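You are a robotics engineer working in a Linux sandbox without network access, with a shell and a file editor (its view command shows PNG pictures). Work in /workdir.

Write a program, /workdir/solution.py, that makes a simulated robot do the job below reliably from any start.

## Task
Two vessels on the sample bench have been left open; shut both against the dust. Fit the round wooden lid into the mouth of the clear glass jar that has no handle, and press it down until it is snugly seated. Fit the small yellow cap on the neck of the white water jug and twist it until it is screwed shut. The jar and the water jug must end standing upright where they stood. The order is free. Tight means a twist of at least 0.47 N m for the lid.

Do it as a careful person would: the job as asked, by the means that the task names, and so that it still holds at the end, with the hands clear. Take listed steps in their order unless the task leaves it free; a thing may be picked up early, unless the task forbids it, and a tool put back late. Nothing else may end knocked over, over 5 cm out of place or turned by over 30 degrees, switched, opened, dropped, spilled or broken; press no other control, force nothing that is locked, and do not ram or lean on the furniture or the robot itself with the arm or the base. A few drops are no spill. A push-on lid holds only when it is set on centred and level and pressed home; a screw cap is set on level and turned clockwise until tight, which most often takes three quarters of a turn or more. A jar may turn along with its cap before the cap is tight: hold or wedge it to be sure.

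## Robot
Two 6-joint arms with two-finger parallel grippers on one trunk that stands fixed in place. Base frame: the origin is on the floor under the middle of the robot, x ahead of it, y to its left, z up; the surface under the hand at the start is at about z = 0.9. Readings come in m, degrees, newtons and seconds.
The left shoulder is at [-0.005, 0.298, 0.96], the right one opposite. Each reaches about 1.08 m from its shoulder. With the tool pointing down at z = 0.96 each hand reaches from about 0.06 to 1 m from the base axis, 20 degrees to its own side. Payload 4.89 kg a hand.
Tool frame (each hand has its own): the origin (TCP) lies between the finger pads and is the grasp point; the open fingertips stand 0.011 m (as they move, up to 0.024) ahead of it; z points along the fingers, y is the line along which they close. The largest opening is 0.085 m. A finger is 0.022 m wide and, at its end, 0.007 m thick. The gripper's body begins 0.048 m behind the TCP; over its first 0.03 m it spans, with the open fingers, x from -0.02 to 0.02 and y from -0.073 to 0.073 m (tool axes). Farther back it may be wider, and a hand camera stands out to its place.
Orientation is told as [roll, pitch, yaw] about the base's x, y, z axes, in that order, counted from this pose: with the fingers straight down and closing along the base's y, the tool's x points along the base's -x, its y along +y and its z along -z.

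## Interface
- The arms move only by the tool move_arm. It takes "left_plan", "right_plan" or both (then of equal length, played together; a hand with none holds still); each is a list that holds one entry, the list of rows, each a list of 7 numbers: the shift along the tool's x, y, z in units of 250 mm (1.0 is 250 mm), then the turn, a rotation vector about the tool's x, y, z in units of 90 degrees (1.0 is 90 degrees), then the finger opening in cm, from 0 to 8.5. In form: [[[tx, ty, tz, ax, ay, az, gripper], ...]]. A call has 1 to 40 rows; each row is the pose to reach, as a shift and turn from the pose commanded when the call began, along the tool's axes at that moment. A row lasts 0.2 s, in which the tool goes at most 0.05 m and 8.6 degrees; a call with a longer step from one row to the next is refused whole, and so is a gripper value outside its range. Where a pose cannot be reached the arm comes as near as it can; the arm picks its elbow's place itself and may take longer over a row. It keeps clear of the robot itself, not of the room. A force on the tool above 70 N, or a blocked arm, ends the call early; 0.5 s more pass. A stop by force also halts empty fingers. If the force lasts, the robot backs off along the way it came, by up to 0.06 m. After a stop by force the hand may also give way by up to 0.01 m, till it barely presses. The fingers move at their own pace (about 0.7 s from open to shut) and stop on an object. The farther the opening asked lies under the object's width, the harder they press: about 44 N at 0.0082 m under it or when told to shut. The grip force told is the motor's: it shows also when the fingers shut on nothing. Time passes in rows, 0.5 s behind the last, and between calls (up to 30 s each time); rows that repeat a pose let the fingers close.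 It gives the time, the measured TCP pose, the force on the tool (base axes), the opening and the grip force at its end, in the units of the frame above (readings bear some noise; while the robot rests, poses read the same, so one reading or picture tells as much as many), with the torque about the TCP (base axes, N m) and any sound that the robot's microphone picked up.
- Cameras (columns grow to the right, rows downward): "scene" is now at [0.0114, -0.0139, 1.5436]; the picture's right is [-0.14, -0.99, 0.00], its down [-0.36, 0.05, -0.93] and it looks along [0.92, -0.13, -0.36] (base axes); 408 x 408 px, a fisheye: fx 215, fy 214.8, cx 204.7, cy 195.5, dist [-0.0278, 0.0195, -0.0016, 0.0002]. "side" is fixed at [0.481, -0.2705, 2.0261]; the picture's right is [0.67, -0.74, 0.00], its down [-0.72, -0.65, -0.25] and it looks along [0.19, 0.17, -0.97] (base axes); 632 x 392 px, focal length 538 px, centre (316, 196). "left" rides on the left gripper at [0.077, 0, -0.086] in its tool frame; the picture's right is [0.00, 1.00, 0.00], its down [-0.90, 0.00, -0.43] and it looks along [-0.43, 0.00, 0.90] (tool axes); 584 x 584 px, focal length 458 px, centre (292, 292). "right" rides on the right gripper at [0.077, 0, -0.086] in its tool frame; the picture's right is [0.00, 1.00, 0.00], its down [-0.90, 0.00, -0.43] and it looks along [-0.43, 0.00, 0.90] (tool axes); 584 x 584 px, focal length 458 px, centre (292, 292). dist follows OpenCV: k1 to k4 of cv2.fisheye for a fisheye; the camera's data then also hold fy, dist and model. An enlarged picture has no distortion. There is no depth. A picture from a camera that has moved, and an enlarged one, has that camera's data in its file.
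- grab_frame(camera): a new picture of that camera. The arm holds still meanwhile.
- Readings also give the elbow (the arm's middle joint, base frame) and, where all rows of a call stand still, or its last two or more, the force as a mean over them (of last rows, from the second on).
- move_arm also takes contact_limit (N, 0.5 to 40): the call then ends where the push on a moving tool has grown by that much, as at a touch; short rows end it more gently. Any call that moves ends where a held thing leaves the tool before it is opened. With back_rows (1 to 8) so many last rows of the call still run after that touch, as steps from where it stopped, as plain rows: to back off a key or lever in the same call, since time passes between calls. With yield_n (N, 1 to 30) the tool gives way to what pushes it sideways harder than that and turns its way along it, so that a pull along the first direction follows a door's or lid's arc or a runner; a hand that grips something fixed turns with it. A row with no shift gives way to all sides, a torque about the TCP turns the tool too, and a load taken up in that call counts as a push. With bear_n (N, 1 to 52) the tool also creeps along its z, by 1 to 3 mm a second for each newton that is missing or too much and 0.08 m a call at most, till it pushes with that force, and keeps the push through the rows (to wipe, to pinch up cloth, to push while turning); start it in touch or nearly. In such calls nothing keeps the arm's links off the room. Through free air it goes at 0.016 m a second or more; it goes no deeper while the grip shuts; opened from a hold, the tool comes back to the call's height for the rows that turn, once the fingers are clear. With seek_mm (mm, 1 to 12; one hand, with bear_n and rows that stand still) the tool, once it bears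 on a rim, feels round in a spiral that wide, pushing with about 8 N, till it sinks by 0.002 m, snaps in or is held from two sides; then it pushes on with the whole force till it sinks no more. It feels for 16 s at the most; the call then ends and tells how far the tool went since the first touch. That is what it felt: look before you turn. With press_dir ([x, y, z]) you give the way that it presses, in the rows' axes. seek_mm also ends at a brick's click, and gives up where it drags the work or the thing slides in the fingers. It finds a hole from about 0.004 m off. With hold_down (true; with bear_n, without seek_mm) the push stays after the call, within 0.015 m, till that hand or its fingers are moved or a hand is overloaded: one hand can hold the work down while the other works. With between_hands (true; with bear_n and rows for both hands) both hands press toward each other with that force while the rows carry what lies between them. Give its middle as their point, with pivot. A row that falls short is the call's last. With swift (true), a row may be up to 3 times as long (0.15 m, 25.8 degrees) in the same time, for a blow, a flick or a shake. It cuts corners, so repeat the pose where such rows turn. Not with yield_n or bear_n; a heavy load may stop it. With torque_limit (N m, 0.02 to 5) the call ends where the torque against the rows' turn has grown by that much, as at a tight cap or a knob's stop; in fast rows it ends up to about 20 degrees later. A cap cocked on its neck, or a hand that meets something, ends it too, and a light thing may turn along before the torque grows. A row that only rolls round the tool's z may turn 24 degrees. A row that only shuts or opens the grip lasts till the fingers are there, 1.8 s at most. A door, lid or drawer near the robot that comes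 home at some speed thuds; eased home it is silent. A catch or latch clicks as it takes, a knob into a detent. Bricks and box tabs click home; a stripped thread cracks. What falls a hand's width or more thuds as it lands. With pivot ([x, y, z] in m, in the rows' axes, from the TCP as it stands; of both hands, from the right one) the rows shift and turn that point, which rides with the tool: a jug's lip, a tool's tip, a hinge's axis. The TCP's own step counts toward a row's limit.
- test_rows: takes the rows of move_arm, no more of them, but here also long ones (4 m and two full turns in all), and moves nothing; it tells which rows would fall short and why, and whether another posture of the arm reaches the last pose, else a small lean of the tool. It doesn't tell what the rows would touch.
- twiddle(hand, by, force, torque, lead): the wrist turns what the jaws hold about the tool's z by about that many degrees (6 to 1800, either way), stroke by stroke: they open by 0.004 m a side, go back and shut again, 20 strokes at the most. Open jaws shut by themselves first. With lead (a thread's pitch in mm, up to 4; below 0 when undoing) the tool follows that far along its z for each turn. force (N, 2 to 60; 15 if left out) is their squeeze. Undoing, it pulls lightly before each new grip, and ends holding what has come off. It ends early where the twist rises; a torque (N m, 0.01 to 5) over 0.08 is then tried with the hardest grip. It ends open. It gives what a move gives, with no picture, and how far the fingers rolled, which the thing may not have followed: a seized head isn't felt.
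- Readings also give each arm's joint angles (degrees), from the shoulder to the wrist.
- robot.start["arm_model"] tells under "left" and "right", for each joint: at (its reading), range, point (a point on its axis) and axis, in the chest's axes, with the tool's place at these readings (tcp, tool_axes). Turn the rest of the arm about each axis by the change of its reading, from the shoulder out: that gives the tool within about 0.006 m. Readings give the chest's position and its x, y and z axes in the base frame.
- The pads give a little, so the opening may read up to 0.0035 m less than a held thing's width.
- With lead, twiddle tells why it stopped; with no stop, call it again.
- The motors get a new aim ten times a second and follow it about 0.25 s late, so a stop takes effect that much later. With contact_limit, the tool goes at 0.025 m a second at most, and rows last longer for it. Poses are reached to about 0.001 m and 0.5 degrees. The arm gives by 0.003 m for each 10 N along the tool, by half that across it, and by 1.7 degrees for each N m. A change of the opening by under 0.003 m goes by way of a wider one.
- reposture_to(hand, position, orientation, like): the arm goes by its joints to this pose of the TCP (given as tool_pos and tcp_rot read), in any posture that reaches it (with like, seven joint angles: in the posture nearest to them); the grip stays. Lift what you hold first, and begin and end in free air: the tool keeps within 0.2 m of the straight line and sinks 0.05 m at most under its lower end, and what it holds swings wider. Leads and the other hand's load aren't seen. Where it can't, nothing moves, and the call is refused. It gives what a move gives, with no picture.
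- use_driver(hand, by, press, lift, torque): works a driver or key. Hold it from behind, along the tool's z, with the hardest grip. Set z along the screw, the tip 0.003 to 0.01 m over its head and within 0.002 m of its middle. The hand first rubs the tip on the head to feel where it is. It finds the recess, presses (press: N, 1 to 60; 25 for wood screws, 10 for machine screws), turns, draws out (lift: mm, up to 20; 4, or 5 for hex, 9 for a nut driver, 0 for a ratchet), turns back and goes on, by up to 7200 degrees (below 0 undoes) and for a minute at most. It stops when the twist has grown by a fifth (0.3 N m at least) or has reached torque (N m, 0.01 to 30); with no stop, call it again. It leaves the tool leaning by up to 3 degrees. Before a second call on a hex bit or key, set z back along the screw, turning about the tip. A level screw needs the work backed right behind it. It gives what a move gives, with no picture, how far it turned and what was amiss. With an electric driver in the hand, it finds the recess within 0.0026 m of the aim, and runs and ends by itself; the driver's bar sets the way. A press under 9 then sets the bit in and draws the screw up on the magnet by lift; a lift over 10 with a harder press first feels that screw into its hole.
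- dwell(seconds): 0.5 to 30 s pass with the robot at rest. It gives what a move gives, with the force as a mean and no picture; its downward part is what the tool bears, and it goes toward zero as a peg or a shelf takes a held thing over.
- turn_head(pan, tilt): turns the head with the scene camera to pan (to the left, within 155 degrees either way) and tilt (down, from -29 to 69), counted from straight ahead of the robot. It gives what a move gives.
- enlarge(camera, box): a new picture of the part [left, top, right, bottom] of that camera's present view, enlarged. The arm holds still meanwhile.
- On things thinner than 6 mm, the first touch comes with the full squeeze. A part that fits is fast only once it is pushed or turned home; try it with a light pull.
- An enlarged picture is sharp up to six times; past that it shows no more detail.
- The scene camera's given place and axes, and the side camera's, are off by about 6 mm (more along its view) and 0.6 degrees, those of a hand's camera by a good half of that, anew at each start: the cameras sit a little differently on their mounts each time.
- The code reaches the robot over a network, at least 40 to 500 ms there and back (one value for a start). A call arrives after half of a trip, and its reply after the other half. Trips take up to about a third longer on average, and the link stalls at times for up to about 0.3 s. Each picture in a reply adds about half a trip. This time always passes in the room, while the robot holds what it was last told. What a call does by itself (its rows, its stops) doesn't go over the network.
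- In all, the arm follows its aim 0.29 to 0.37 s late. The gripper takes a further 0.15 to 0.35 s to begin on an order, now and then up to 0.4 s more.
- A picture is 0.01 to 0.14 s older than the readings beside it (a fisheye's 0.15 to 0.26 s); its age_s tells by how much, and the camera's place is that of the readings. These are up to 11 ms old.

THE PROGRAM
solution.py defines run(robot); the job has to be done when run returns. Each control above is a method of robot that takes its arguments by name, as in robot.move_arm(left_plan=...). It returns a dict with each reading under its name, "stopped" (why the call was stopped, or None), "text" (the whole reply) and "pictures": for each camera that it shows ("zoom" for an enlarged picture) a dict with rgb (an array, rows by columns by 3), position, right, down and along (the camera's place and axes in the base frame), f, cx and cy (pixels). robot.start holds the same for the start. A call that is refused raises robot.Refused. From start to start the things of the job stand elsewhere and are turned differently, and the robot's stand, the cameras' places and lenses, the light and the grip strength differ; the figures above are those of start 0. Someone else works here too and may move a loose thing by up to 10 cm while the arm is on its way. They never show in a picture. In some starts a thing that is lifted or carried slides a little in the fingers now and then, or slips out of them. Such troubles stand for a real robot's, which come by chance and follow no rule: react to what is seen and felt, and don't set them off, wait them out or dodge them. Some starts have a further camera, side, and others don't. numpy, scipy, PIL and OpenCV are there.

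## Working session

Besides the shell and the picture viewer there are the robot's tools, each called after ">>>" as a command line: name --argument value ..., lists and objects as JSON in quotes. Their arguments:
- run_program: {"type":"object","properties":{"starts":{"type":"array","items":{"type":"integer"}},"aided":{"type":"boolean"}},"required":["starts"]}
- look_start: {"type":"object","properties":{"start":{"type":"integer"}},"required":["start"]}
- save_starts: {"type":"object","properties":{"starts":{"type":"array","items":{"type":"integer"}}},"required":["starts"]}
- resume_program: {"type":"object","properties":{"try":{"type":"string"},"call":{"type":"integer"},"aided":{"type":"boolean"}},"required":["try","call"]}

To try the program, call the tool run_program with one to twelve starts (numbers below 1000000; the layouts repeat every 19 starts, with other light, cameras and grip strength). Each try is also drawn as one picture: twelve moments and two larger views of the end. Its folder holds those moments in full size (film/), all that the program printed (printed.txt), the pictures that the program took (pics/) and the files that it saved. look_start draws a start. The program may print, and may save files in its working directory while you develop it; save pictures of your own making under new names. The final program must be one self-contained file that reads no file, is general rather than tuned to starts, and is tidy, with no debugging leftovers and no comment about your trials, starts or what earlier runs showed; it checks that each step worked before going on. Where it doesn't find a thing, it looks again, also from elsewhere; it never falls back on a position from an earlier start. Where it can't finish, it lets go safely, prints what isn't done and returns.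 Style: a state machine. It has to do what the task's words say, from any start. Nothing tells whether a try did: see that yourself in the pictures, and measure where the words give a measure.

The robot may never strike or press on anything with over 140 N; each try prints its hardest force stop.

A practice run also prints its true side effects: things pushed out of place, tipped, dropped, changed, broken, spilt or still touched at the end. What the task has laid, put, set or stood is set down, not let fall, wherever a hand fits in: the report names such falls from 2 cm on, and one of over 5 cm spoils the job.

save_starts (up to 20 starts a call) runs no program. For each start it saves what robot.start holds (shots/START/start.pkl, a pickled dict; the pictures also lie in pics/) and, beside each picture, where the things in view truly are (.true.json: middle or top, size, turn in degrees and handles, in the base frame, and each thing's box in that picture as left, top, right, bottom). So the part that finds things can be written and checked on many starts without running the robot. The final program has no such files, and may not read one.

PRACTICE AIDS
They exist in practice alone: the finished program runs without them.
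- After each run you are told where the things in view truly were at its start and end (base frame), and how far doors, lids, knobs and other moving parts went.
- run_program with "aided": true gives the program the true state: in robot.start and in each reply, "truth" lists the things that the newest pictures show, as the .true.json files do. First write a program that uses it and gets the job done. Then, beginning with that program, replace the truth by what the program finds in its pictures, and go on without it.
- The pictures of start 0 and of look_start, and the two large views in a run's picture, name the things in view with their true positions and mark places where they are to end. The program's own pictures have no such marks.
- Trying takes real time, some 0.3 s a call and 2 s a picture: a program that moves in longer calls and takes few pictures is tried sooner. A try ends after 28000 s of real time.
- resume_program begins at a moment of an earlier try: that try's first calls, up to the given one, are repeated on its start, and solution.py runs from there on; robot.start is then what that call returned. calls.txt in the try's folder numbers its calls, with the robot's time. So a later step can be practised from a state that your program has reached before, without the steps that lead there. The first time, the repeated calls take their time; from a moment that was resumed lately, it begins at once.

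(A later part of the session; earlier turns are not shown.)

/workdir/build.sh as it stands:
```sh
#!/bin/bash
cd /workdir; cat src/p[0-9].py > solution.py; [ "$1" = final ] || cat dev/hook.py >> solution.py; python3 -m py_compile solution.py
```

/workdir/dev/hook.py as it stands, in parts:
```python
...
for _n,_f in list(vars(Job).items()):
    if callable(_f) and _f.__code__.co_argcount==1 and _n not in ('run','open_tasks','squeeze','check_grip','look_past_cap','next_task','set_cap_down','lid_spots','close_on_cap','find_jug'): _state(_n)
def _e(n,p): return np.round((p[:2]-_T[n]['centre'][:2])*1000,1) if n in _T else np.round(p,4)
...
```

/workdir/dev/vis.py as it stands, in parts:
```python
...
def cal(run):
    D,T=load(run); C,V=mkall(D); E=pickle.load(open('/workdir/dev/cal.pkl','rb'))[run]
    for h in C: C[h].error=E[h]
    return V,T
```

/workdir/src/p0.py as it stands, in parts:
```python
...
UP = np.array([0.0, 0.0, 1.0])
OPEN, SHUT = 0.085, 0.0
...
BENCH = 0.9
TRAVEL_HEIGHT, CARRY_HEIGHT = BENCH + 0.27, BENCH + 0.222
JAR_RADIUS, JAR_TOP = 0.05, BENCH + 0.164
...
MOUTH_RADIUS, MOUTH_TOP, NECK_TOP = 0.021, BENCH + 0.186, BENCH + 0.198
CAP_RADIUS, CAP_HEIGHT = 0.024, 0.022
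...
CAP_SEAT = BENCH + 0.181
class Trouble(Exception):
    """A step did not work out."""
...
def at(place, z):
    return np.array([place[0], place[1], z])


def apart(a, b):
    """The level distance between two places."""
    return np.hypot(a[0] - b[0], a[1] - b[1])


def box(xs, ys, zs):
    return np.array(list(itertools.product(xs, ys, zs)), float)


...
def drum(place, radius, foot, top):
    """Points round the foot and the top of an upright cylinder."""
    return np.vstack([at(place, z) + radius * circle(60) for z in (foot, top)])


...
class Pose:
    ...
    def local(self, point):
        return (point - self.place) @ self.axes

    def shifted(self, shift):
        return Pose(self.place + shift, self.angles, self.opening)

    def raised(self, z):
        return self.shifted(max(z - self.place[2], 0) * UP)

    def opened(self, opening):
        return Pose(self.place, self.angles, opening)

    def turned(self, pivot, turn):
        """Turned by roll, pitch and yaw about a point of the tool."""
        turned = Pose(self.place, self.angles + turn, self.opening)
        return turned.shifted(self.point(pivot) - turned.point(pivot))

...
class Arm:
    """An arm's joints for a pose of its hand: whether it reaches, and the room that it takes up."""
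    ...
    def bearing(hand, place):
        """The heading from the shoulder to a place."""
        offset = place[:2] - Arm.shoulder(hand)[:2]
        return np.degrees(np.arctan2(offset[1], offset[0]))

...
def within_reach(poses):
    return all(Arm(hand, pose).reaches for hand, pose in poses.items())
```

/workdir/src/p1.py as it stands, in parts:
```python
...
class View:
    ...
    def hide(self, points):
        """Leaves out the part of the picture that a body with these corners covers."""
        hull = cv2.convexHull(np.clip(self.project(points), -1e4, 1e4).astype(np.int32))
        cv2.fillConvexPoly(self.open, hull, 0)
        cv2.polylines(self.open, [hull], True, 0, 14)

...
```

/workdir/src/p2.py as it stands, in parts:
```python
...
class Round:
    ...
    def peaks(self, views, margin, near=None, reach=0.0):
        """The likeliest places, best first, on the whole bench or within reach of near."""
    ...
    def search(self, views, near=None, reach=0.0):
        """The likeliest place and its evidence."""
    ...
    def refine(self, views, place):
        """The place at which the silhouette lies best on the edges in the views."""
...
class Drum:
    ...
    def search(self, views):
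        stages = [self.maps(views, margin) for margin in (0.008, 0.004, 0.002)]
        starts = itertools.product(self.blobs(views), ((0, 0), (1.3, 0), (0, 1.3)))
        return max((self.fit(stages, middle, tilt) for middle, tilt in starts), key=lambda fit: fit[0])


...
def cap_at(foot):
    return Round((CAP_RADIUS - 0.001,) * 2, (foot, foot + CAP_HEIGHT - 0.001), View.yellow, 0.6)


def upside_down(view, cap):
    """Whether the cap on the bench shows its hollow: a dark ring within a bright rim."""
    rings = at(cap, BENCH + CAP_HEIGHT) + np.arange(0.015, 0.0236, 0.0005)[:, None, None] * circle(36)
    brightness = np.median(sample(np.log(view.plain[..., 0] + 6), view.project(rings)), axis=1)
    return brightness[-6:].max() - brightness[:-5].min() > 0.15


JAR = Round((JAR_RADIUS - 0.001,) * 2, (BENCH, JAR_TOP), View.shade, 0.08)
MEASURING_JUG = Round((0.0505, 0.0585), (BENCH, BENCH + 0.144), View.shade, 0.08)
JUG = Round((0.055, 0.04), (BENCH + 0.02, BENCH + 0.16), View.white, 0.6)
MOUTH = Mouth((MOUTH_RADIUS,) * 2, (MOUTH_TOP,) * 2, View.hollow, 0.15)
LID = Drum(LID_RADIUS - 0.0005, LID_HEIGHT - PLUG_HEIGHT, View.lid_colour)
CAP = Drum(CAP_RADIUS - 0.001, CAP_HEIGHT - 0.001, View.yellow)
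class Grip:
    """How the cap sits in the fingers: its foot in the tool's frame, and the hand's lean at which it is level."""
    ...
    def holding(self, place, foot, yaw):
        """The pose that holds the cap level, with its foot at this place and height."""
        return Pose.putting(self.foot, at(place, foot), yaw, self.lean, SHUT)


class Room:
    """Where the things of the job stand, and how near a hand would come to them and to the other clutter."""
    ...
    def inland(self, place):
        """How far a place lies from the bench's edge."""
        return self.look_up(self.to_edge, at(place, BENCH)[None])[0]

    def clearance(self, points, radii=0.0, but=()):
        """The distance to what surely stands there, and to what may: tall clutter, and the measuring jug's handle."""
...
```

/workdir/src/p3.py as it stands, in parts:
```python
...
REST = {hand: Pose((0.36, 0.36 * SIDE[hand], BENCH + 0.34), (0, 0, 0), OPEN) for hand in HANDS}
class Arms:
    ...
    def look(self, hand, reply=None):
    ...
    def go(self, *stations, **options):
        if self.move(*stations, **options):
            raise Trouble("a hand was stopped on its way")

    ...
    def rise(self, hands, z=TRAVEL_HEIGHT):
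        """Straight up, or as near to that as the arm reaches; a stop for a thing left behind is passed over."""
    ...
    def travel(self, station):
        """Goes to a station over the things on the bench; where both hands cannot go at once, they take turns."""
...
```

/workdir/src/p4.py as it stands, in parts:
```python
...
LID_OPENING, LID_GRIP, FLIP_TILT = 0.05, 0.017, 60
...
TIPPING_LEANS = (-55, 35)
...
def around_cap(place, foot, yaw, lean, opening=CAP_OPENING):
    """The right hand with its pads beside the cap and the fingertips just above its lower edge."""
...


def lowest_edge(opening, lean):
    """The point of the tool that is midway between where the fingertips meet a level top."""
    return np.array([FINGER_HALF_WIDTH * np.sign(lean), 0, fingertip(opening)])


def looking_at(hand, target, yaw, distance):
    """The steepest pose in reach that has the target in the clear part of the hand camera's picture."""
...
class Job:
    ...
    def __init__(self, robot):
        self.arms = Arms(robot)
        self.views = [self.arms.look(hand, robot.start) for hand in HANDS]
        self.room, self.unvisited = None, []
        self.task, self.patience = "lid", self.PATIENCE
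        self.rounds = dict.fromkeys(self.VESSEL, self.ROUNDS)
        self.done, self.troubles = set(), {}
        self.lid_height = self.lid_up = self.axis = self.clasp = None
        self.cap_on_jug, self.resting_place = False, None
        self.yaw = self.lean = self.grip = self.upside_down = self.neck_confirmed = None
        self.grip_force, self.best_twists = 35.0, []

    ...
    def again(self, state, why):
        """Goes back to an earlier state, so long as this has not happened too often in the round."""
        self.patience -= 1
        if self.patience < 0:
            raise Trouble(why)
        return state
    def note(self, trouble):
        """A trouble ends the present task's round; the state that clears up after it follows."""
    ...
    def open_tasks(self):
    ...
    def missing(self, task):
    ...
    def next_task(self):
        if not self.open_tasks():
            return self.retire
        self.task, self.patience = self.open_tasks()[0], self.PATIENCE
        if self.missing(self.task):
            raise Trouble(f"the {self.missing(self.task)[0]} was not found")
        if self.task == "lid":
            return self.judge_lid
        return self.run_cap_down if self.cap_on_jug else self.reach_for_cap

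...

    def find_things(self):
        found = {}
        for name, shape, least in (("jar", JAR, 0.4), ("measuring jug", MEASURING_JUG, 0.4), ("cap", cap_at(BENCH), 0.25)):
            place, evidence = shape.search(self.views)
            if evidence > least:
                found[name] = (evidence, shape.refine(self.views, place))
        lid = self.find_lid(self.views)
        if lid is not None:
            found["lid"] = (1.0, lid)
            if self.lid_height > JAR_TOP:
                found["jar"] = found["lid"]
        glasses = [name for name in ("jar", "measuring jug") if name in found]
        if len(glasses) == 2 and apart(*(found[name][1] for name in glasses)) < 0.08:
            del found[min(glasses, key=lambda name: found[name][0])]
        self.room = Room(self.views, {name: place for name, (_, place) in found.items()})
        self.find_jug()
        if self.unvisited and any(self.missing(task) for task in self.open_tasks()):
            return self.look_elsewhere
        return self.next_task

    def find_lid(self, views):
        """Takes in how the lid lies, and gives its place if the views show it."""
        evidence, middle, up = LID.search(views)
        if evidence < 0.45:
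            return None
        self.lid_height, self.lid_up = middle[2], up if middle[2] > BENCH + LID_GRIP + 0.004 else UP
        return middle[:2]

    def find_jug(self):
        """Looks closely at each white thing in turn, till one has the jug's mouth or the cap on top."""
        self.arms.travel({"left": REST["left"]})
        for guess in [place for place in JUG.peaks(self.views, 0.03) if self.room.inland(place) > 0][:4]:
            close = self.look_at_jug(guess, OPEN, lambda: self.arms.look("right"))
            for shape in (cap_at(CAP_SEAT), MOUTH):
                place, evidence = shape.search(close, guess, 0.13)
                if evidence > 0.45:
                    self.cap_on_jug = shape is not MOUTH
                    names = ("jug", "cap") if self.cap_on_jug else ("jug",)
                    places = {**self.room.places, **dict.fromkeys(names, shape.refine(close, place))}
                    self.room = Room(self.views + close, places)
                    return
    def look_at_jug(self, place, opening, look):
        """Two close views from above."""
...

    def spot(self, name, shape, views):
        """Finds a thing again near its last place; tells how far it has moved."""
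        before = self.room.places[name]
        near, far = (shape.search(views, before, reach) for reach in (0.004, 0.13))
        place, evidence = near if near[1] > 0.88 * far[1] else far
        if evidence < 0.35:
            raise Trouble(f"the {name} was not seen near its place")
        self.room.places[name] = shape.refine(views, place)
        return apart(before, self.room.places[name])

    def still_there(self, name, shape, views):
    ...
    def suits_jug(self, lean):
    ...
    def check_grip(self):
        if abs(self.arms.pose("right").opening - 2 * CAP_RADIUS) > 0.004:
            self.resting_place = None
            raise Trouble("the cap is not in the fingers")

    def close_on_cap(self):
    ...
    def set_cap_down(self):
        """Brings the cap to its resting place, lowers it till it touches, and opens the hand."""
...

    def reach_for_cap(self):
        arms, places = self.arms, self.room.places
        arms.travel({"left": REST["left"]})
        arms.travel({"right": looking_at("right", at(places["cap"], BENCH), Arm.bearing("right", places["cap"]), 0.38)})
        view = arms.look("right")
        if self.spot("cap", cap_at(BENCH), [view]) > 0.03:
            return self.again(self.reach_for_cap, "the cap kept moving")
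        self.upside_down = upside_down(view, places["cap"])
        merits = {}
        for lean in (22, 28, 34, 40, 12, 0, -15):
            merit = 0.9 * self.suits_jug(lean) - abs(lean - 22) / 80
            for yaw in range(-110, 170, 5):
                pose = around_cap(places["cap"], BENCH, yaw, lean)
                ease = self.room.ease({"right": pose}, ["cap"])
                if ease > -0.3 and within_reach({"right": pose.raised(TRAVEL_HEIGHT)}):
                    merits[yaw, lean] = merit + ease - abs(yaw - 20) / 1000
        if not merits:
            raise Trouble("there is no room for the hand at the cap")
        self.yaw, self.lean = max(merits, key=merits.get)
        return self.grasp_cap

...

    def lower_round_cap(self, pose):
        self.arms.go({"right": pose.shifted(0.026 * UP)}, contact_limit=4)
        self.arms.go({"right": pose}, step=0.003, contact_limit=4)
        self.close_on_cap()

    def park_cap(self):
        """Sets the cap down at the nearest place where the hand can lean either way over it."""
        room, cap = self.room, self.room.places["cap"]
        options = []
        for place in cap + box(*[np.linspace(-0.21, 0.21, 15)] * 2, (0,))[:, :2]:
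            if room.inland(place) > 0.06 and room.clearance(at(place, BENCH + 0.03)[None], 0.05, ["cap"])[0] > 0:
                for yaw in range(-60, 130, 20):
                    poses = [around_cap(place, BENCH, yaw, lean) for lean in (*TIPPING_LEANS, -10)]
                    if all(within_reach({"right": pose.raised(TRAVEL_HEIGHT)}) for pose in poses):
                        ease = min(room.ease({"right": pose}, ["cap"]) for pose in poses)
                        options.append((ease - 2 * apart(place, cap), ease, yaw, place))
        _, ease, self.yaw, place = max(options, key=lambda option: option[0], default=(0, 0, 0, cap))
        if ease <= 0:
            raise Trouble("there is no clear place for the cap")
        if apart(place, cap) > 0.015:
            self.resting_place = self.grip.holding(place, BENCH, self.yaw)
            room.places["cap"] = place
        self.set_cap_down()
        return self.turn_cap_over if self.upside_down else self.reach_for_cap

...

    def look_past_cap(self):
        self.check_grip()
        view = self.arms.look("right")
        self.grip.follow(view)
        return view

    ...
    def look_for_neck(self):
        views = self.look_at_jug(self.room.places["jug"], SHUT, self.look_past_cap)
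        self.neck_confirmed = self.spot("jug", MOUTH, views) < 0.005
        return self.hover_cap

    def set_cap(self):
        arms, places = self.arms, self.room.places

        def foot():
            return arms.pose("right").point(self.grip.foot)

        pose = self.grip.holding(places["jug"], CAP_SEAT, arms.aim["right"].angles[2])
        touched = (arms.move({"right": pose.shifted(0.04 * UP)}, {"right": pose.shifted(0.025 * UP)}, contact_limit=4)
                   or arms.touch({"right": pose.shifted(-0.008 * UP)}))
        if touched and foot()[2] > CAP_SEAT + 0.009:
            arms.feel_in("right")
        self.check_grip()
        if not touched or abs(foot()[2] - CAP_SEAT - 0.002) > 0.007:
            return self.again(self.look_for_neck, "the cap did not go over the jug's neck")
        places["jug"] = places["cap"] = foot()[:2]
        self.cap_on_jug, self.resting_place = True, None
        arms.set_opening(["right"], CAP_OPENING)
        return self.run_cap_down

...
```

```bash
cd /workdir; python3 - <<'E'
s=open('src/p4.py').read()
def cut(a,b,new):
    global s
    i=s.index(a); j=s.index(b,i); s=s[:i]+new+s[j:]
def rep(a,b,n=1):
    global s
    assert s.count(a)>=1,a
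    s=s.replace(a,b)
rep('def lowest_edge','''def around_tipped_cap(place, yaw, lean):
    """The right hand round a cap that lies on its side, a quarter turn from holding it flat at this lean."""
    flat = around_cap(place, BENCH, yaw, lean)
    middle = flat.local(at(place, BENCH + CAP_HEIGHT / 2))
    return flat.turned(middle, (0, 90 * np.sign(lean), 0)).shifted((CAP_RADIUS - CAP_HEIGHT / 2) * UP)


def lowest_edge''')
rep('        self.cap_on_jug, self.resting_place = False, None\n','        self.cap_foot = self.cap_axis = self.resting_place = None\n')
rep('''        if self.task == "lid":
            return self.judge_lid
        return self.run_cap_down if self.cap_on_jug else self.reach_for_cap''','''        return self.judge_lid if self.task == "lid" else self.judge_cap''')
cut('    def find_things','    def spot(self','''    def find_things(self):
        glasses = {}
        for name, shape in (("jar", JAR), ("measuring jug", MEASURING_JUG)):
            place, evidence = shape.search(self.views)
            if evidence > 0.4:
                glasses[name] = (evidence, shape.refine(self.views, place))
        places = {"lid": self.find_lid(self.views), "cap": self.find_cap(self.views)}
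        if places["lid"] is not None and self.lid_height > JAR_TOP:
            glasses["jar"] = (1.0, places["lid"])
        if len(glasses) == 2 and apart(*(place for _, place in glasses.values())) < 0.08:
            del glasses[min(glasses, key=lambda name: glasses[name][0])]
        places.update({name: place for name, (_, place) in glasses.items()})
        self.room = Room(self.views, {name: place for name, place in places.items() if place is not None})
        self.find_jug()
        if self.unvisited and any(self.missing(task) for task in self.open_tasks()):
            return self.look_elsewhere
        return self.next_task

    def find_lid(self, views):
        """Takes in how the lid lies, and gives its place if the views show it."""
        evidence, middle, up = LID.search(views)
        if evidence < 0.45:
            return None
        self.lid_height, self.lid_up = middle[2], up if middle[2] > BENCH + LID_GRIP + 0.004 else UP
        return middle[:2]

    def find_cap(self, views):
        """Takes in how the cap lies, and gives its place if the views show it."""
        evidence, middle, self.cap_axis = CAP.search(views)
        if evidence < 0.45:
            return None
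        foot = middle[2] - CAP_HEIGHT / 2
        self.cap_foot = foot if foot > BENCH + 0.006 else BENCH
        return middle[:2]

    def find_jug(self):
        """Looks closely at each white thing in turn, till one has the jug's mouth or the cap on top."""
        self.arms.travel({"left": REST["left"]})
        for guess in [place for place in JUG.peaks(self.views, 0.03) if self.room.inland(place) > 0][:4]:
            close = self.look_closely(at(guess, MOUTH_TOP - 0.02))
            place, evidence = MOUTH.search(close, guess, 0.13)
            cap = self.find_cap(self.views + close)
            places = {**self.room.places, **({} if cap is None else {"cap": cap})}
            if cap is not None and apart(cap, guess) < 0.13 and self.cap_foot > CAP_SEAT - 0.007 and evidence < 0.6:
                places["jug"] = cap
            elif evidence > 0.45:
                places["jug"] = MOUTH.refine(close, place)
            if "jug" in places:
                self.room = Room(self.views + close, places)
                return

    def look_closely(self, target, holding=False):
        """Two views from above with the right hand, which may be holding the cap."""
        views = []
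        for aside in (-30, 30):
            pose = looking_at("right", target, Arm.bearing("right", target) + aside, 0.28)
            self.arms.travel({"right": pose.opened(SHUT if holding else OPEN)})
            views.append(self.look_past_cap() if holding else self.arms.look("right"))
        return views

''')
rep('''        views = self.look_at_jug(self.room.places["jug"], SHUT, self.look_past_cap)
''','''        views = self.look_closely(at(self.room.places["jug"], MOUTH_TOP - 0.02), holding=True)
''')
cut('    def reach_for_cap(self):','    def lower_round_cap','''    def judge_cap(self):
        """Chooses the next step by how the cap lies."""
        if apart(self.room.places["cap"], self.room.places["jug"]) < 0.004 and self.cap_foot < CAP_SEAT + 0.007:
            return self.run_cap_down
        self.arms.travel({"left": REST["left"]})
        if self.cap_foot > BENCH and self.cap_axis[2] < 0.6:
            return self.lay_cap_flat
        return self.reach_for_cap

    def cap_ease(self, pose):
        if not within_reach({"right": pose.raised(TRAVEL_HEIGHT)}):
            return -1.0
        return self.room.ease({"right": pose}, ["cap", "jug"] if pose.place[2] > MOUTH_TOP else ["cap"])

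    def reach_for_cap(self):
        arms, places, foot = self.arms, self.room.places, self.cap_foot
        arms.travel({"right": looking_at("right", at(places["cap"], foot), Arm.bearing("right", places["cap"]), 0.38)})
        view = arms.look("right")
        if self.spot("cap", cap_at(foot), [view]) > 0.03:
            return self.again(self.reach_for_cap, "the cap kept moving")
        self.upside_down = upside_down(view, at(places["cap"], foot))
        merits = {}
        for lean in (22, 28, 34, 40, 12, 0, -15):
            merit = 0.9 * self.suits_jug(lean) - abs(lean - 22) / 80
            for yaw in range(-110, 170, 5):
                ease = self.cap_ease(around_cap(places["cap"], foot, yaw, lean))
                if ease > -0.3:
                    merits[yaw, lean] = merit + ease - abs(yaw - 20) / 1000
        if not merits:
            raise Trouble("there is no room for the hand at the cap")
        self.yaw, self.lean = max(merits, key=merits.get)
        return self.grasp_cap

    def grasp_cap(self):
        arms, cap = self.arms, self.room.places["cap"]
        pose = around_cap(cap, self.cap_foot, self.yaw, self.lean)
        arms.travel({"right": pose.raised(TRAVEL_HEIGHT)})
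        arms.go({"right": pose.shifted(0.05 * UP)}, contact_limit=4)
        if not self.still_there("cap", cap_at(self.cap_foot), [arms.look("right")]):
            return self.again(self.reach_for_cap, "the cap kept moving")
        self.lower_round_cap(pose)
        self.grip = Grip(arms.look("right"), at(cap, self.cap_foot))
        self.resting_place, self.neck_confirmed = arms.aim["right"], False
        if self.upside_down or self.cap_foot > BENCH or not self.suits_jug(self.lean):
            return self.again(self.park_cap, "the cap could not be taken the right way up")
        return self.hover_cap

''')
cut('    def park_cap','    def look_past_cap','''    def parking(self):
        """The nearest place, and a yaw, at which the hand can lean either way over the cap."""
        room, cap = self.room, self.room.places["cap"]
        options = []
        for place in cap + box(*[np.linspace(-0.3, 0.3, 21)] * 2, (0,))[:, :2]:
            if room.inland(place) > 0.06 and room.clearance(at(place, BENCH + 0.03)[None], 0.05, ["cap"])[0] > 0:
                for yaw in range(-60, 130, 20):
                    ease = min(self.cap_ease(around_cap(place, BENCH, yaw, lean)) for lean in (*TIPPING_LEANS, -10))
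                    if ease > 0:
                        options.append((ease - 2 * apart(place, cap), place, yaw))
        if not options:
            raise Trouble("there is no clear place for the cap")
        return max(options, key=lambda option: option[0])[1:]

    def park_cap(self):
        place, self.yaw = self.parking()
        if apart(place, self.room.places["cap"]) > 0.015 or self.cap_foot > BENCH:
            self.resting_place = self.grip.holding(place, BENCH, self.yaw)
            self.room.places["cap"] = place
        self.set_cap_down()
        if self.cap_foot > BENCH:
            return self.note("the cap lay on top of something")
        return self.turn_cap_over if self.upside_down else self.reach_for_cap

    def lay_cap_flat(self):
        """Takes a cap that lies on its side across its round, and lays it down a quarter turn on."""
        arms = self.arms
        cap = self.find_cap(self.look_closely(at(self.room.places["cap"], BENCH + CAP_RADIUS)))
        if cap is None:
            raise Trouble("the cap was not seen near its place")
        self.room.places["cap"] = cap
        if self.cap_axis[2] > 0.6:
            return self.reach_for_cap
        facing = np.degrees(np.arctan2(self.cap_axis[1], self.cap_axis[0]))
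        options = [(around_tipped_cap(cap, facing + half + aside, lean), lean, abs(aside) / 100)
                   for half, aside, lean in itertools.product((-180, 0, 180), (0, -12, 12), TIPPING_LEANS)]
        pose, lean, _ = max(options, key=lambda option: self.cap_ease(option[0]) - option[2])
        if self.cap_ease(pose) < -0.3:
            raise Trouble("there is no room for the hand at the cap")
        place, yaw = self.parking()
        arms.travel({"right": pose.raised(TRAVEL_HEIGHT)})
        self.lower_round_cap(pose)
        self.resting_place = around_cap(place, BENCH, yaw, lean, SHUT)
        arms.rise(["right"], BENCH + 0.07)
        return self.note("the cap lay on its side")

    def turn_cap_over(self):
        """Tips the cap onto its side, takes it afresh, and tips it on by another quarter turn."""
        arms, places = self.arms, self.room.places
        arms.travel({"right": looking_at("right", at(places["cap"], BENCH), self.yaw, 0.38)})
        if self.spot("cap", cap_at(BENCH), [arms.look("right")]) > 0.015:
            return self.reach_for_cap
        flat = [around_cap(places["cap"], BENCH, self.yaw, lean) for lean in TIPPING_LEANS]
        tipped = [around_tipped_cap(places["cap"], self.yaw, lean) for lean in TIPPING_LEANS]
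        arms.travel({"right": flat[0].raised(TRAVEL_HEIGHT)})
        arms.go({"right": flat[0].shifted(0.03 * UP)}, contact_limit=4)
        for start, end in ((flat[0], tipped[0]), (tipped[1], flat[1])):
            arms.go({"right": start}, step=0.004, contact_limit=6)
            self.close_on_cap()
            self.resting_place = end.opened(SHUT)
            arms.go(*({"right": pose.shifted(0.018 * UP).opened(SHUT)} for pose in (start, end)), step=0.01)
            self.check_grip()
            self.set_cap_down()
        return self.reach_for_cap

''')
rep('self.cap_on_jug, self.resting_place = True, None','self.resting_place = None')
open('src/p4.py','w').write(s)
s=open('src/p2.py').read()
rep('''    """Whether the cap on the bench shows its hollow: a dark ring within a bright rim."""
    rings = at(cap, BENCH + CAP_HEIGHT) +''','''    """Whether the cap with this foot shows its hollow: a dark ring within a bright rim."""
    rings = foot + CAP_HEIGHT * UP +''')
rep('def upside_down(view, cap):','def upside_down(view, foot):')
open('src/p2.py','w').write(s)
s=open('dev/hook.py').read()
rep("'lid_spots',","'lid_spots','parking',")
open('dev/hook.py','w').write(s)
E
./build.sh; cd dev; cat > m4.py <<'E'
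from lz import *
o=[]
for run in RUNS:
    V,T=cal(run); V=V[:8]
    for v in V: v.hide(drum(T['cap']['centre'],0.03,0.9,0.925)); v.hide(drum(T['lid']['centre'],0.055,0.9,0.925))
    o.append((CAP.search(V)[0],LID.search(V)[0]))
print(np.array(o).T)
for run in ('030_start57','042_start69','042_start79','038_start67'):
    V=list(views(run,lambda d:d['state']in('start','survey','find_things') and int(d['tag'])<14)); T=V[-1].L
    e,c,n=CAP.search(V); print(run,len(V),'%.2f'%e,(c-T['cap']['centre'])*1000)
for run in ('037_start60','037_start61','038_start69','038_start79','037_start62'):
    S={}
    for v in views(run,lambda d:d['state']in('survey','find_things')):
        if v.L.get('cap',{}).get('centre',[0,0,0])[2]>1.05 and len(S)<8: S[v.n]=v
    if S: V=list(S.values()); e,c,n=CAP.search(V); print(run,list(S),'%.2f'%e,(c-V[-1].L['cap']['centre'])*1000,n,'mouth %.2f'%MOUTH.search(V[-2:],c,0.13)[1])
E
python3 m4.py
```

```text
[[0.37 0.45 0.38 0.28 0.46 0.37 0.46 0.4  0.4  0.36 0.4  0.39 0.43 0.42 0.45 0.34 0.41 0.39 0.38]
 [0.17 0.23 0.21 0.28 0.24 0.34 0.39 0.2  0.36 0.38 0.23 0.22 0.24 0.22 0.42 0.26 0.43 0.28 0.24]]
030_start57 9 0.89 [-0.03 -0.33 -0.16]
042_start69 9 0.72 [0.23 0.16 0.33]
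042_start79 9 0.58 [ 0.35 -0.27 -0.72]
038_start67 9 0.87 [-0.18  0.22  0.29]
038_start79 [401, 402, 404, 405, 407, 408, 411, 413] 0.69 [-0.69  0.17 -1.41] [ 0.07 -0.19  0.98] mouth 0.00
```

```bash
cd /workdir; ls; wc -l src/*.py; cat build.sh; grep -n "0\.45" src/p4.py
```

```text
__pycache__
bak
build.sh
dev
dump.py
dv.py
grid.py
last.sh
m.py
mont.py
pics
runs
shots
solution.py
src
src_v1
start0
v
xb.sh
  163 src/p0.py
  161 src/p1.py
  299 src/p2.py
  238 src/p3.py
  749 src/p4.py
 1610 total
#!/bin/bash
cd /workdir; cat src/p[0-9].py > solution.py; [ "$1" = final ] || cat dev/hook.py >> solution.py; python3 -m py_compile solution.py
148:        self.arms.travel({hand: looking_at(hand, at(place, BENCH), Arm.bearing(hand, np.array(place)), 0.45)
174:        if evidence < 0.45:
182:        if evidence < 0.45:
198:            elif evidence > 0.45:
```

```bash
cd /workdir; cat src/p4.py | sed -n 1,420p
```

```text
# ---------------------------------------------------------------- the job

LID_OPENING, LID_GRIP, FLIP_TILT = 0.05, 0.017, 60
LID_AXES, CROSS_AXES = np.arange(-10, 200, 2.5), sorted(range(0, 181, 15), key=lambda axis: abs(axis - 90))
CAP_OPENING = 0.062
RUN_DOWN_FORCE, SNUG = 18, 0.17
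TWIST_FORCE, TWIST_OPENING, TIGHT = 62, 0.036, 0.55
TIPPING_LEANS = (-55, 35)


def rolling_over(place, axis, roll):
    """The stances that roll an upturned lid, held tilted by the hands' roll, over its edge from this place on."""
    corners = np.array([(0.05, 0.014), (0.05, -0.0025), (0.046, -0.011)])
    way, rolled = [], at(place, 0)
    for turn in range(FLIP_TILT, 181, 10):
        height = (corners @ heading(turn)[1::-1]).max()
        way.append(stance_at(rolled, BENCH + height, axis, 0, np.interp(turn, (80, 130), (roll, 0))))
        rolled = rolled + np.sign(roll) * height * np.radians(10) * heading(axis - 90)
    return way


def around_cap(place, foot, yaw, lean, opening=CAP_OPENING):
    """The right hand with its pads beside the cap and the fingertips just above its lower edge."""
    grip = foot + 0.003 + FINGER_HALF_WIDTH * abs(np.sin(np.radians(lean))) + 0.007 * np.cos(np.radians(lean))
    return Pose.putting(np.array([0, 0, fingertip(2 * CAP_RADIUS) - 0.007]), at(place, grip), yaw, lean, opening)


def around_tipped_cap(place, yaw, lean):
    """The right hand round a cap that lies on its side, a quarter turn from holding it flat at this lean."""
    flat = around_cap(place, BENCH, yaw, lean)
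    middle = flat.local(at(place, BENCH + CAP_HEIGHT / 2))
    return flat.turned(middle, (0, 90 * np.sign(lean), 0)).shifted((CAP_RADIUS - CAP_HEIGHT / 2) * UP)


def lowest_edge(opening, lean):
    """The point of the tool that is midway between where the fingertips meet a level top."""
    return np.array([FINGER_HALF_WIDTH * np.sign(lean), 0, fingertip(opening)])


def looking_at(hand, target, yaw, distance):
    """The steepest pose in reach that has the target in the clear part of the hand camera's picture."""
    for lean in range(-10, 45, 5):
        pose = Pose.putting(np.array([0.077 - 0.3 * distance, 0, 0.954 * distance - 0.086]), target, yaw, lean, OPEN)
        pose = pose.raised(TRAVEL_HEIGHT + 0.02)
        if Arm(hand, pose).reaches:
            break
    return pose


class Job:
    """The state machine: each state does one step, checks it, and returns the next state."""

    ROUNDS, PATIENCE = 8, 6
    VESSEL = {"lid": "jar", "cap": "jug"}
    SURVEY = ({"left": Pose((0.42, 0.14, BENCH + 0.37), (0, -8, 0), OPEN),
               "right": Pose((0.54, -0.22, BENCH + 0.38), (0, -14, 0), OPEN)},
              {"left": Pose((0.54, 0.15, BENCH + 0.37), (0, 20, 55), OPEN),
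               "right": Pose((0.57, -0.22, BENCH + 0.38), (0, 15, -55), OPEN)},
              {"left": Pose((0.53, 0.28, BENCH + 0.37), (0, 0, -75), OPEN),
               "right": Pose((0.6, -0.31, BENCH + 0.37), (0, 0, 75), OPEN)})
    ELSEWHERE = ({"left": (0.5, 0.35), "right": (0.5, -0.1)}, {"left": (0.5, 0.05), "right": (0.55, -0.42)},
                 {"left": (0.78, 0.15), "right": (0.8, -0.4)}, {"left": (0.65, 0.35), "right": (0.8, -0.1)})

    def __init__(self, robot):
        self.arms = Arms(robot)
        self.views = [self.arms.look(hand, robot.start) for hand in HANDS]
        self.room, self.unvisited = None, []
        self.task, self.patience = "lid", self.PATIENCE
        self.rounds = dict.fromkeys(self.VESSEL, self.ROUNDS)
        self.done, self.troubles = set(), {}
        self.lid_height = self.lid_up = self.axis = self.clasp = None
        self.cap_foot = self.cap_axis = self.resting_place = None
        self.yaw = self.lean = self.grip = self.upside_down = self.neck_confirmed = None
        self.grip_force, self.best_twists = 35.0, []

    def run(self):
        state = self.survey
        while state:
            try:
                state = state()
            except (Trouble, self.arms.robot.Refused) as trouble:
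                state = self.note(trouble)
        for task, vessel in self.VESSEL.items():
            print(f"The {vessel} is shut." if task in self.done else
                  f"Not done: the {vessel} is not shut with its {task}; {self.troubles.get(task, 'it was not tried')}.")

    def again(self, state, why):
        """Goes back to an earlier state, so long as this has not happened too often in the round."""
        self.patience -= 1
        if self.patience < 0:
            raise Trouble(why)
        return state

    def note(self, trouble):
        """A trouble ends the present task's round; the state that clears up after it follows."""
        self.troubles[self.task] = str(trouble)
        self.rounds[self.task] -= 1
        return self.let_go if self.rounds[self.task] > -3 else None

    def open_tasks(self):
        return [task for task, rounds in self.rounds.items() if task not in self.done and rounds > 0]

    def missing(self, task):
        return [name for name in (task, self.VESSEL[task]) if name not in self.room.places]

    def next_task(self):
        if not self.open_tasks():
            return self.retire
        self.task, self.patience = self.open_tasks()[0], self.PATIENCE
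        if self.missing(self.task):
            raise Trouble(f"the {self.missing(self.task)[0]} was not found")
        return self.judge_lid if self.task == "lid" else self.judge_cap

    def retire(self):
        self.arms.travel(REST)

    def let_go(self):
        """Sets down whatever is held, and lifts the hands clear."""
        clasp, self.clasp = self.clasp, None
        if clasp and clasp.rest is not None:
            clasp.set_down()
        if clasp:
            clasp.release()
        if self.resting_place:
            self.set_cap_down()
        for hand in HANDS:
            self.arms.unload(hand)
        if self.arms.aim["right"].opening == SHUT and self.arms.pose("right").opening > 0.01:
            self.arms.set_opening(["right"], CAP_OPENING)
        self.arms.rise(HANDS)
        return self.survey if self.open_tasks() else self.retire

    # ------------------------------------------------------------ looking round

    def survey(self):
        self.views = [] if self.room else self.views
        for station in self.SURVEY:
            self.arms.travel(station)
            self.views += [self.arms.look(hand) for hand in HANDS]
        if not self.room:
            calibrate(list(self.arms.cameras.values()), self.views)
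        self.unvisited = list(self.ELSEWHERE)
        return self.find_things

    def look_elsewhere(self):
        self.arms.travel({hand: looking_at(hand, at(place, BENCH), Arm.bearing(hand, np.array(place)), 0.45)
                          for hand, place in self.unvisited.pop(0).items()})
        self.views += [self.arms.look(hand) for hand in HANDS]
        return self.find_things

    def find_things(self):
        glasses = {}
        for name, shape in (("jar", JAR), ("measuring jug", MEASURING_JUG)):
            place, evidence = shape.search(self.views)
            if evidence > 0.4:
                glasses[name] = (evidence, shape.refine(self.views, place))
        places = {"lid": self.find_lid(self.views), "cap": self.find_cap(self.views)}
        if places["lid"] is not None and self.lid_height > JAR_TOP:
            glasses["jar"] = (1.0, places["lid"])
        if len(glasses) == 2 and apart(*(place for _, place in glasses.values())) < 0.08:
            del glasses[min(glasses, key=lambda name: glasses[name][0])]
        places.update({name: place for name, (_, place) in glasses.items()})
        self.room = Room(self.views, {name: place for name, place in places.items() if place is not None})
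        self.find_jug()
        if self.unvisited and any(self.missing(task) for task in self.open_tasks()):
            return self.look_elsewhere
        return self.next_task

    def find_lid(self, views):
        """Takes in how the lid lies, and gives its place if the views show it."""
        evidence, middle, up = LID.search(views)
        if evidence < 0.45:
            return None
        self.lid_height, self.lid_up = middle[2], up if middle[2] > BENCH + LID_GRIP + 0.004 else UP
        return middle[:2]

    def find_cap(self, views):
        """Takes in how the cap lies, and gives its place if the views show it."""
        evidence, middle, self.cap_axis = CAP.search(views)
        if evidence < 0.45:
            return None
        foot = middle[2] - CAP_HEIGHT / 2
        self.cap_foot = foot if foot > BENCH + 0.006 else BENCH
        return middle[:2]

    def find_jug(self):
        """Looks closely at each white thing in turn, till one has the jug's mouth or the cap on top."""
        self.arms.travel({"left": REST["left"]})
        for guess in [place for place in JUG.peaks(self.views, 0.03) if self.room.inland(place) > 0][:4]:
            close = self.look_closely(at(guess, MOUTH_TOP - 0.02))
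            place, evidence = MOUTH.search(close, guess, 0.13)
            cap = self.find_cap(self.views + close)
            places = {**self.room.places, **({} if cap is None else {"cap": cap})}
            if cap is not None and apart(cap, guess) < 0.13 and self.cap_foot > CAP_SEAT - 0.007 and evidence < 0.6:
                places["jug"] = cap
            elif evidence > 0.45:
                places["jug"] = MOUTH.refine(close, place)
            if "jug" in places:
                self.room = Room(self.views + close, places)
                return

    def look_closely(self, target, holding=False):
        """Two views from above with the right hand, which may be holding the cap."""
        views = []
        for aside in (-30, 30):
            pose = looking_at("right", target, Arm.bearing("right", target) + aside, 0.28)
            self.arms.travel({"right": pose.opened(SHUT if holding else OPEN)})
            views.append(self.look_past_cap() if holding else self.arms.look("right"))
        return views

    def spot(self, name, shape, views):
        """Finds a thing again near its last place; tells how far it has moved."""
        before = self.room.places[name]
        near, far = (shape.search(views, before, reach) for reach in (0.004, 0.13))
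        place, evidence = near if near[1] > 0.88 * far[1] else far
        if evidence < 0.35:
            raise Trouble(f"the {name} was not seen near its place")
        self.room.places[name] = shape.refine(views, place)
        return apart(before, self.room.places[name])

    def still_there(self, name, shape, views):
        place = self.room.places[name]
        return shape.search(views, place, 0.004)[1] > max(0.75 * shape.search(views, place, 0.13)[1], 0.3)

    # ------------------------------------------------------------ the lid

    def judge_lid(self):
        """Chooses the next step by how the lid lies."""
        if self.lid_height < BENCH + LID_HEIGHT / 2:
            return self.flip_lid
        if self.lid_height < BENCH + LID_GRIP + 0.004:
            return self.reach_for_lid
        if abs(self.lid_height - LID_SEAT - LID_GRIP) < 0.004 and self.lid_up[2] > np.cos(np.radians(8)):
            return self.press_lid
        return self.fetch_lid

    def clasp_ease(self, stance, opening):
        if not within_reach(clasping(lifted(stance, CARRY_HEIGHT + 0.01), opening)):
            return -1.0
        return self.room.ease(clasping(stance, opening), ["lid", "jar"] if stance[2] > JAR_TOP else ["lid"])

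    def lid_axes(self, place, foot):
        """The ease of holding the lid level at this place and height, by axis."""
        return {axis: self.clasp_ease(stance_at(place, foot + LID_GRIP, axis), LID_OPENING) for axis in LID_AXES}

    def hands_over_lid(self, stance, opening):
        """Brings both hands over the lid and looks; tells whether it lies as it did."""
        before, up = at(self.room.places["lid"], self.lid_height), self.lid_up
        self.arms.travel(clasping(lifted(stance, max(CARRY_HEIGHT + 0.01, stance[2] + 0.08)), opening))
        place = self.find_lid([self.arms.look(hand) for hand in HANDS])
        if place is None:
            raise Trouble("the lid was not seen near its place")
        self.room.places["lid"] = place
        return np.linalg.norm(at(place, self.lid_height) - before) < 0.005 and np.linalg.norm(self.lid_up - up) < 0.1

    def over_lid(self, foot, *places):
        """The hand that best puts its shut fingertips on the lid's middle at these places, the fingertips, its poses."""
        options = []
        for hand, lean, aside in itertools.product(HANDS, (0, 15, 30), range(-90, 91, 15)):
            tips, yaw = lowest_edge(SHUT, lean), Arm.bearing(hand, places[0]) + aside
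            poses = [Pose.putting(tips, at(place, foot + LID_HEIGHT), yaw, lean, SHUT) for place in places]
            ease = min(self.room.ease({hand: pose}, ["lid" if foot == BENCH else "jar"]) for pose in poses)
            if ease > 0 and within_reach({hand: poses[0].raised(TRAVEL_HEIGHT)}):
                options.append((ease - lean / 100 - abs(aside) / 1000, hand, tips, poses))
        if not options:
            raise Trouble("there is no room for a hand over the lid")
        return max(options, key=lambda option: option[0])[1:]

    def hover_alone(self, hand, pose):
        other = HANDS[hand == "left"]
        self.arms.travel({other: REST[other]})
        self.arms.travel({hand: pose.raised(TRAVEL_HEIGHT)})

    def touch_top(self, hand, pose):
        """Lowers the fingertips onto a top that should lie at this pose; tells how much higher it lies."""
        self.arms.go({hand: pose.shifted(0.016 * UP)}, contact_limit=4)
        if not self.arms.touch({hand: pose.shifted(-0.01 * UP)}):
            raise Trouble(f"the {self.task} was not felt under the fingertips")
        return self.arms.pose(hand).place[2] - pose.place[2]

    def reach_for_lid(self):
        places = self.room.places
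        eases, at_jar = self.lid_axes(places["lid"], BENCH), self.lid_axes(places["jar"], LID_SEAT)
        self.axis = max(eases, key=lambda axis: eases[axis] + 0.1 * at_jar[axis])
        if eases[self.axis] < 0.1:
            return self.again(self.slide_lid, "there is no room for both hands at the lid")
        if not self.hands_over_lid(stance_at(places["lid"], BENCH + LID_GRIP, self.axis), LID_OPENING):
            return self.again(self.judge_lid, "the lid kept moving")
        return self.grasp_lid

    def slide_lid(self):
        """Draws the lid along the bench under one hand's fingertips, to where both hands fit round it."""
        arms, room, lid = self.arms, self.room, self.room.places["lid"]
        targets = []
        for distance, way in itertools.product((0.025, 0.05, 0.08, 0.12), circle(12)):
            path = at(lid, BENCH + 0.012) + np.linspace(0.25, 1, 6)[:, None] * distance * way
            if room.inland(path[-1]) > LID_RADIUS + 0.02 and room.clearance(path, LID_RADIUS, ["lid"])[0] > 0.003:
                targets.append((max(self.lid_axes(path[-1], BENCH).values()), distance, path[-1, :2]))
        ease, _, target = max(targets, key=lambda target: target[0] - 3 * target[1], default=(0, 0, lid))
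        if ease < 0.2:
            raise Trouble("there is no room for both hands near the lid")
        hand, tips, (start, end) = self.over_lid(BENCH, lid, target)
        self.hover_alone(hand, start)
        if self.spot("lid", lid_at(BENCH), [arms.look(hand)]) > 0.008:
            return self.judge_lid
        self.touch_top(hand, start)
        arms.bear(hand, tips, 8)
        arms.go({hand: arms.aim[hand].shifted(end.place - start.place)}, step=0.004, contact_limit=14)
        arms.rise([hand])
        self.spot("lid", lid_at(BENCH), [arms.look(hand)])
        return self.judge_lid

    def grasp_lid(self):
        arms, stance = self.arms, stance_at(self.room.places["lid"], BENCH + LID_GRIP, self.axis)
        arms.go(clasping(lifted(stance, stance[2] + 0.07), LID_OPENING), contact_limit=4)
        if not self.still_there("lid", lid_at(BENCH), [arms.look(hand) for hand in HANDS]):
            self.hands_over_lid(stance, LID_OPENING)
            return self.again(self.judge_lid, "the lid kept moving")
        self.clasp = Clasp(arms, stance, LID_OPENING)
        self.clasp.close()
        self.clasp.rest = stance
        self.clasp.carry(lifted(stance))
        return self.hover_lid

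    def hover_lid(self):
        arms, clasp, jar = self.arms, self.clasp, self.room.places["jar"]
        eases = self.lid_axes(jar, LID_SEAT)
        axis = max(eases, key=lambda axis: eases[axis] - abs(axis - clasp.stance[3]) / 300)
        if eases[axis] < 0:
            raise Trouble("there is no room for both hands at the jar")
        for z in (CARRY_HEIGHT, JAR_TOP + LID_GRIP + 0.012):
            clasp.carry(stance_at(jar, z, axis))
            views = [arms.look(hand) for hand in HANDS]
            for view in views:
                view.hide(drum(clasp.stance, LID_RADIUS, z - LID_GRIP, z - LID_GRIP + LID_HEIGHT))
            if self.spot("jar", JAR, views) > 0.006:
                clasp.carry(lifted(clasp.stance))
                return self.again(self.hover_lid, "the jar kept moving")
            self.room.places["jar"] = jar
        return self.seat_lid

    def seat_lid(self):
        """Lowers the lid in small steps; wherever it bears on the rim, it is moved away from that side."""
        arms, clasp, jar = self.arms, self.clasp, self.room.places["jar"]
        foot, axis = JAR_TOP + 0.003, clasp.stance[3]
        clasp.carry(stance_at(jar, foot + LID_GRIP, axis))
        aim = 2 * jar - np.mean([arms.pose(hand).place[:2] for hand in HANDS], axis=0)
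        for _ in range(20):
            foot -= 0.0015
            clasp.carry(stance_at(aim, foot + LID_GRIP, axis))
            if clasp.load() > 3:
                if foot < LID_SEAT + 0.0045:
                    return self.release_lid
                torque = sum(arms.torque(hand, arms.pose(hand).local(at(aim, foot))) for hand in HANDS)
                side = np.cross(UP, torque)[:2]
                foot += 0.003
                clasp.carry(stance_at(aim, foot + LID_GRIP, axis))
                aim = aim - 0.0015 * side / np.linalg.norm(side)
            if foot < LID_SEAT - 0.006 or apart(aim, jar) > 0.012:
                break
        raise Trouble("the lid did not go into the jar's mouth")

    def release_lid(self):
        self.room.places["lid"], self.lid_height = self.clasp.stance[:2], LID_SEAT + LID_GRIP
        self.clasp.release()
        self.clasp = None
        self.arms.rise(HANDS)
        return self.press_lid

    def press_lid(self):
        arms = self.arms
        hand, tips, (pose,) = self.over_lid(LID_SEAT, self.room.places["jar"])
        self.hover_alone(hand, pose)
        if self.spot("jar", lid_at(LID_SEAT), [arms.look(hand)]) > 0.007:
            return self.again(self.press_lid, "the jar kept moving")
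        proud = self.touch_top(hand, pose)
        if proud < 0.003:
            for force in (15, 35, 35):
                arms.bear(hand, tips, force)
            proud = arms.pose(hand).place[2] - pose.place[2]
            arms.unload(hand)
        arms.rise([hand])
        if proud > 0.002:
            return self.again(self.fetch_lid, "the lid did not go home in the jar")
        self.done.add("lid")
        return self.next_task

    def pinching(self, axis):
        """The stance that pinches the lid as it lies, and the hands' roll once they have brought it level."""
        up = self.lid_up
        slope = -np.degrees(np.arctan2(up @ heading(axis), max(up[2], 0.5)))
        roll = -np.degrees(np.arcsin(np.clip(up @ heading(axis + 90), -1, 1)))
        stance = stance_at(self.room.places["lid"], max(self.lid_height, BENCH + 0.012), axis, slope, np.clip(roll, -45, 45))
        return stance, stance[5] - roll

    def fits_lid(self, place):
        return (self.room.inland(place) > 0.045
                and self.room.clearance(at(place, BENCH + 0.02)[None], LID_RADIUS, ["lid"])[0] > 0.003)

    def lid_spots(self):
        """Places and axes at which the lid could be laid, the nearest first."""
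        places = sorted(bench_grid(0.025).reshape(-1, 3), key=lambda place: apart(place, self.room.places["lid"]))
        return itertools.product(filter(self.fits_lid, places), CROSS_AXES)

    def landing(self, roll):
        """The nearest way to roll the lid over, if there is one."""
        ways = (rolling_over(place, axis, roll) for place, axis in self.lid_spots())
        return next((way for way in ways if all(self.fits_lid(stance) for stance in way[::6])
                     and all(self.clasp_ease(stance, SHUT) > 0.1 for stance in way[::3])), None)

    def fetch_lid(self):
        """Pinches a lid that lies askew or hemmed in, and lays it flat at the nearest roomy place."""
        stances = [self.pinching(axis)[0] for axis in LID_AXES]
        eases = {stance[3]: self.clasp_ease(stance, SHUT) - abs(stance[4]) / 40 - abs(stance[3] - 90) / 1000
                 for stance in stances if abs(stance[4]) < 8}
        axis = max(eases, key=eases.get)
        if self.clasp_ease(self.pinching(axis)[0], SHUT) < 0:
            return self.again(self.slide_lid, "there is no room for both hands at the lid")
```

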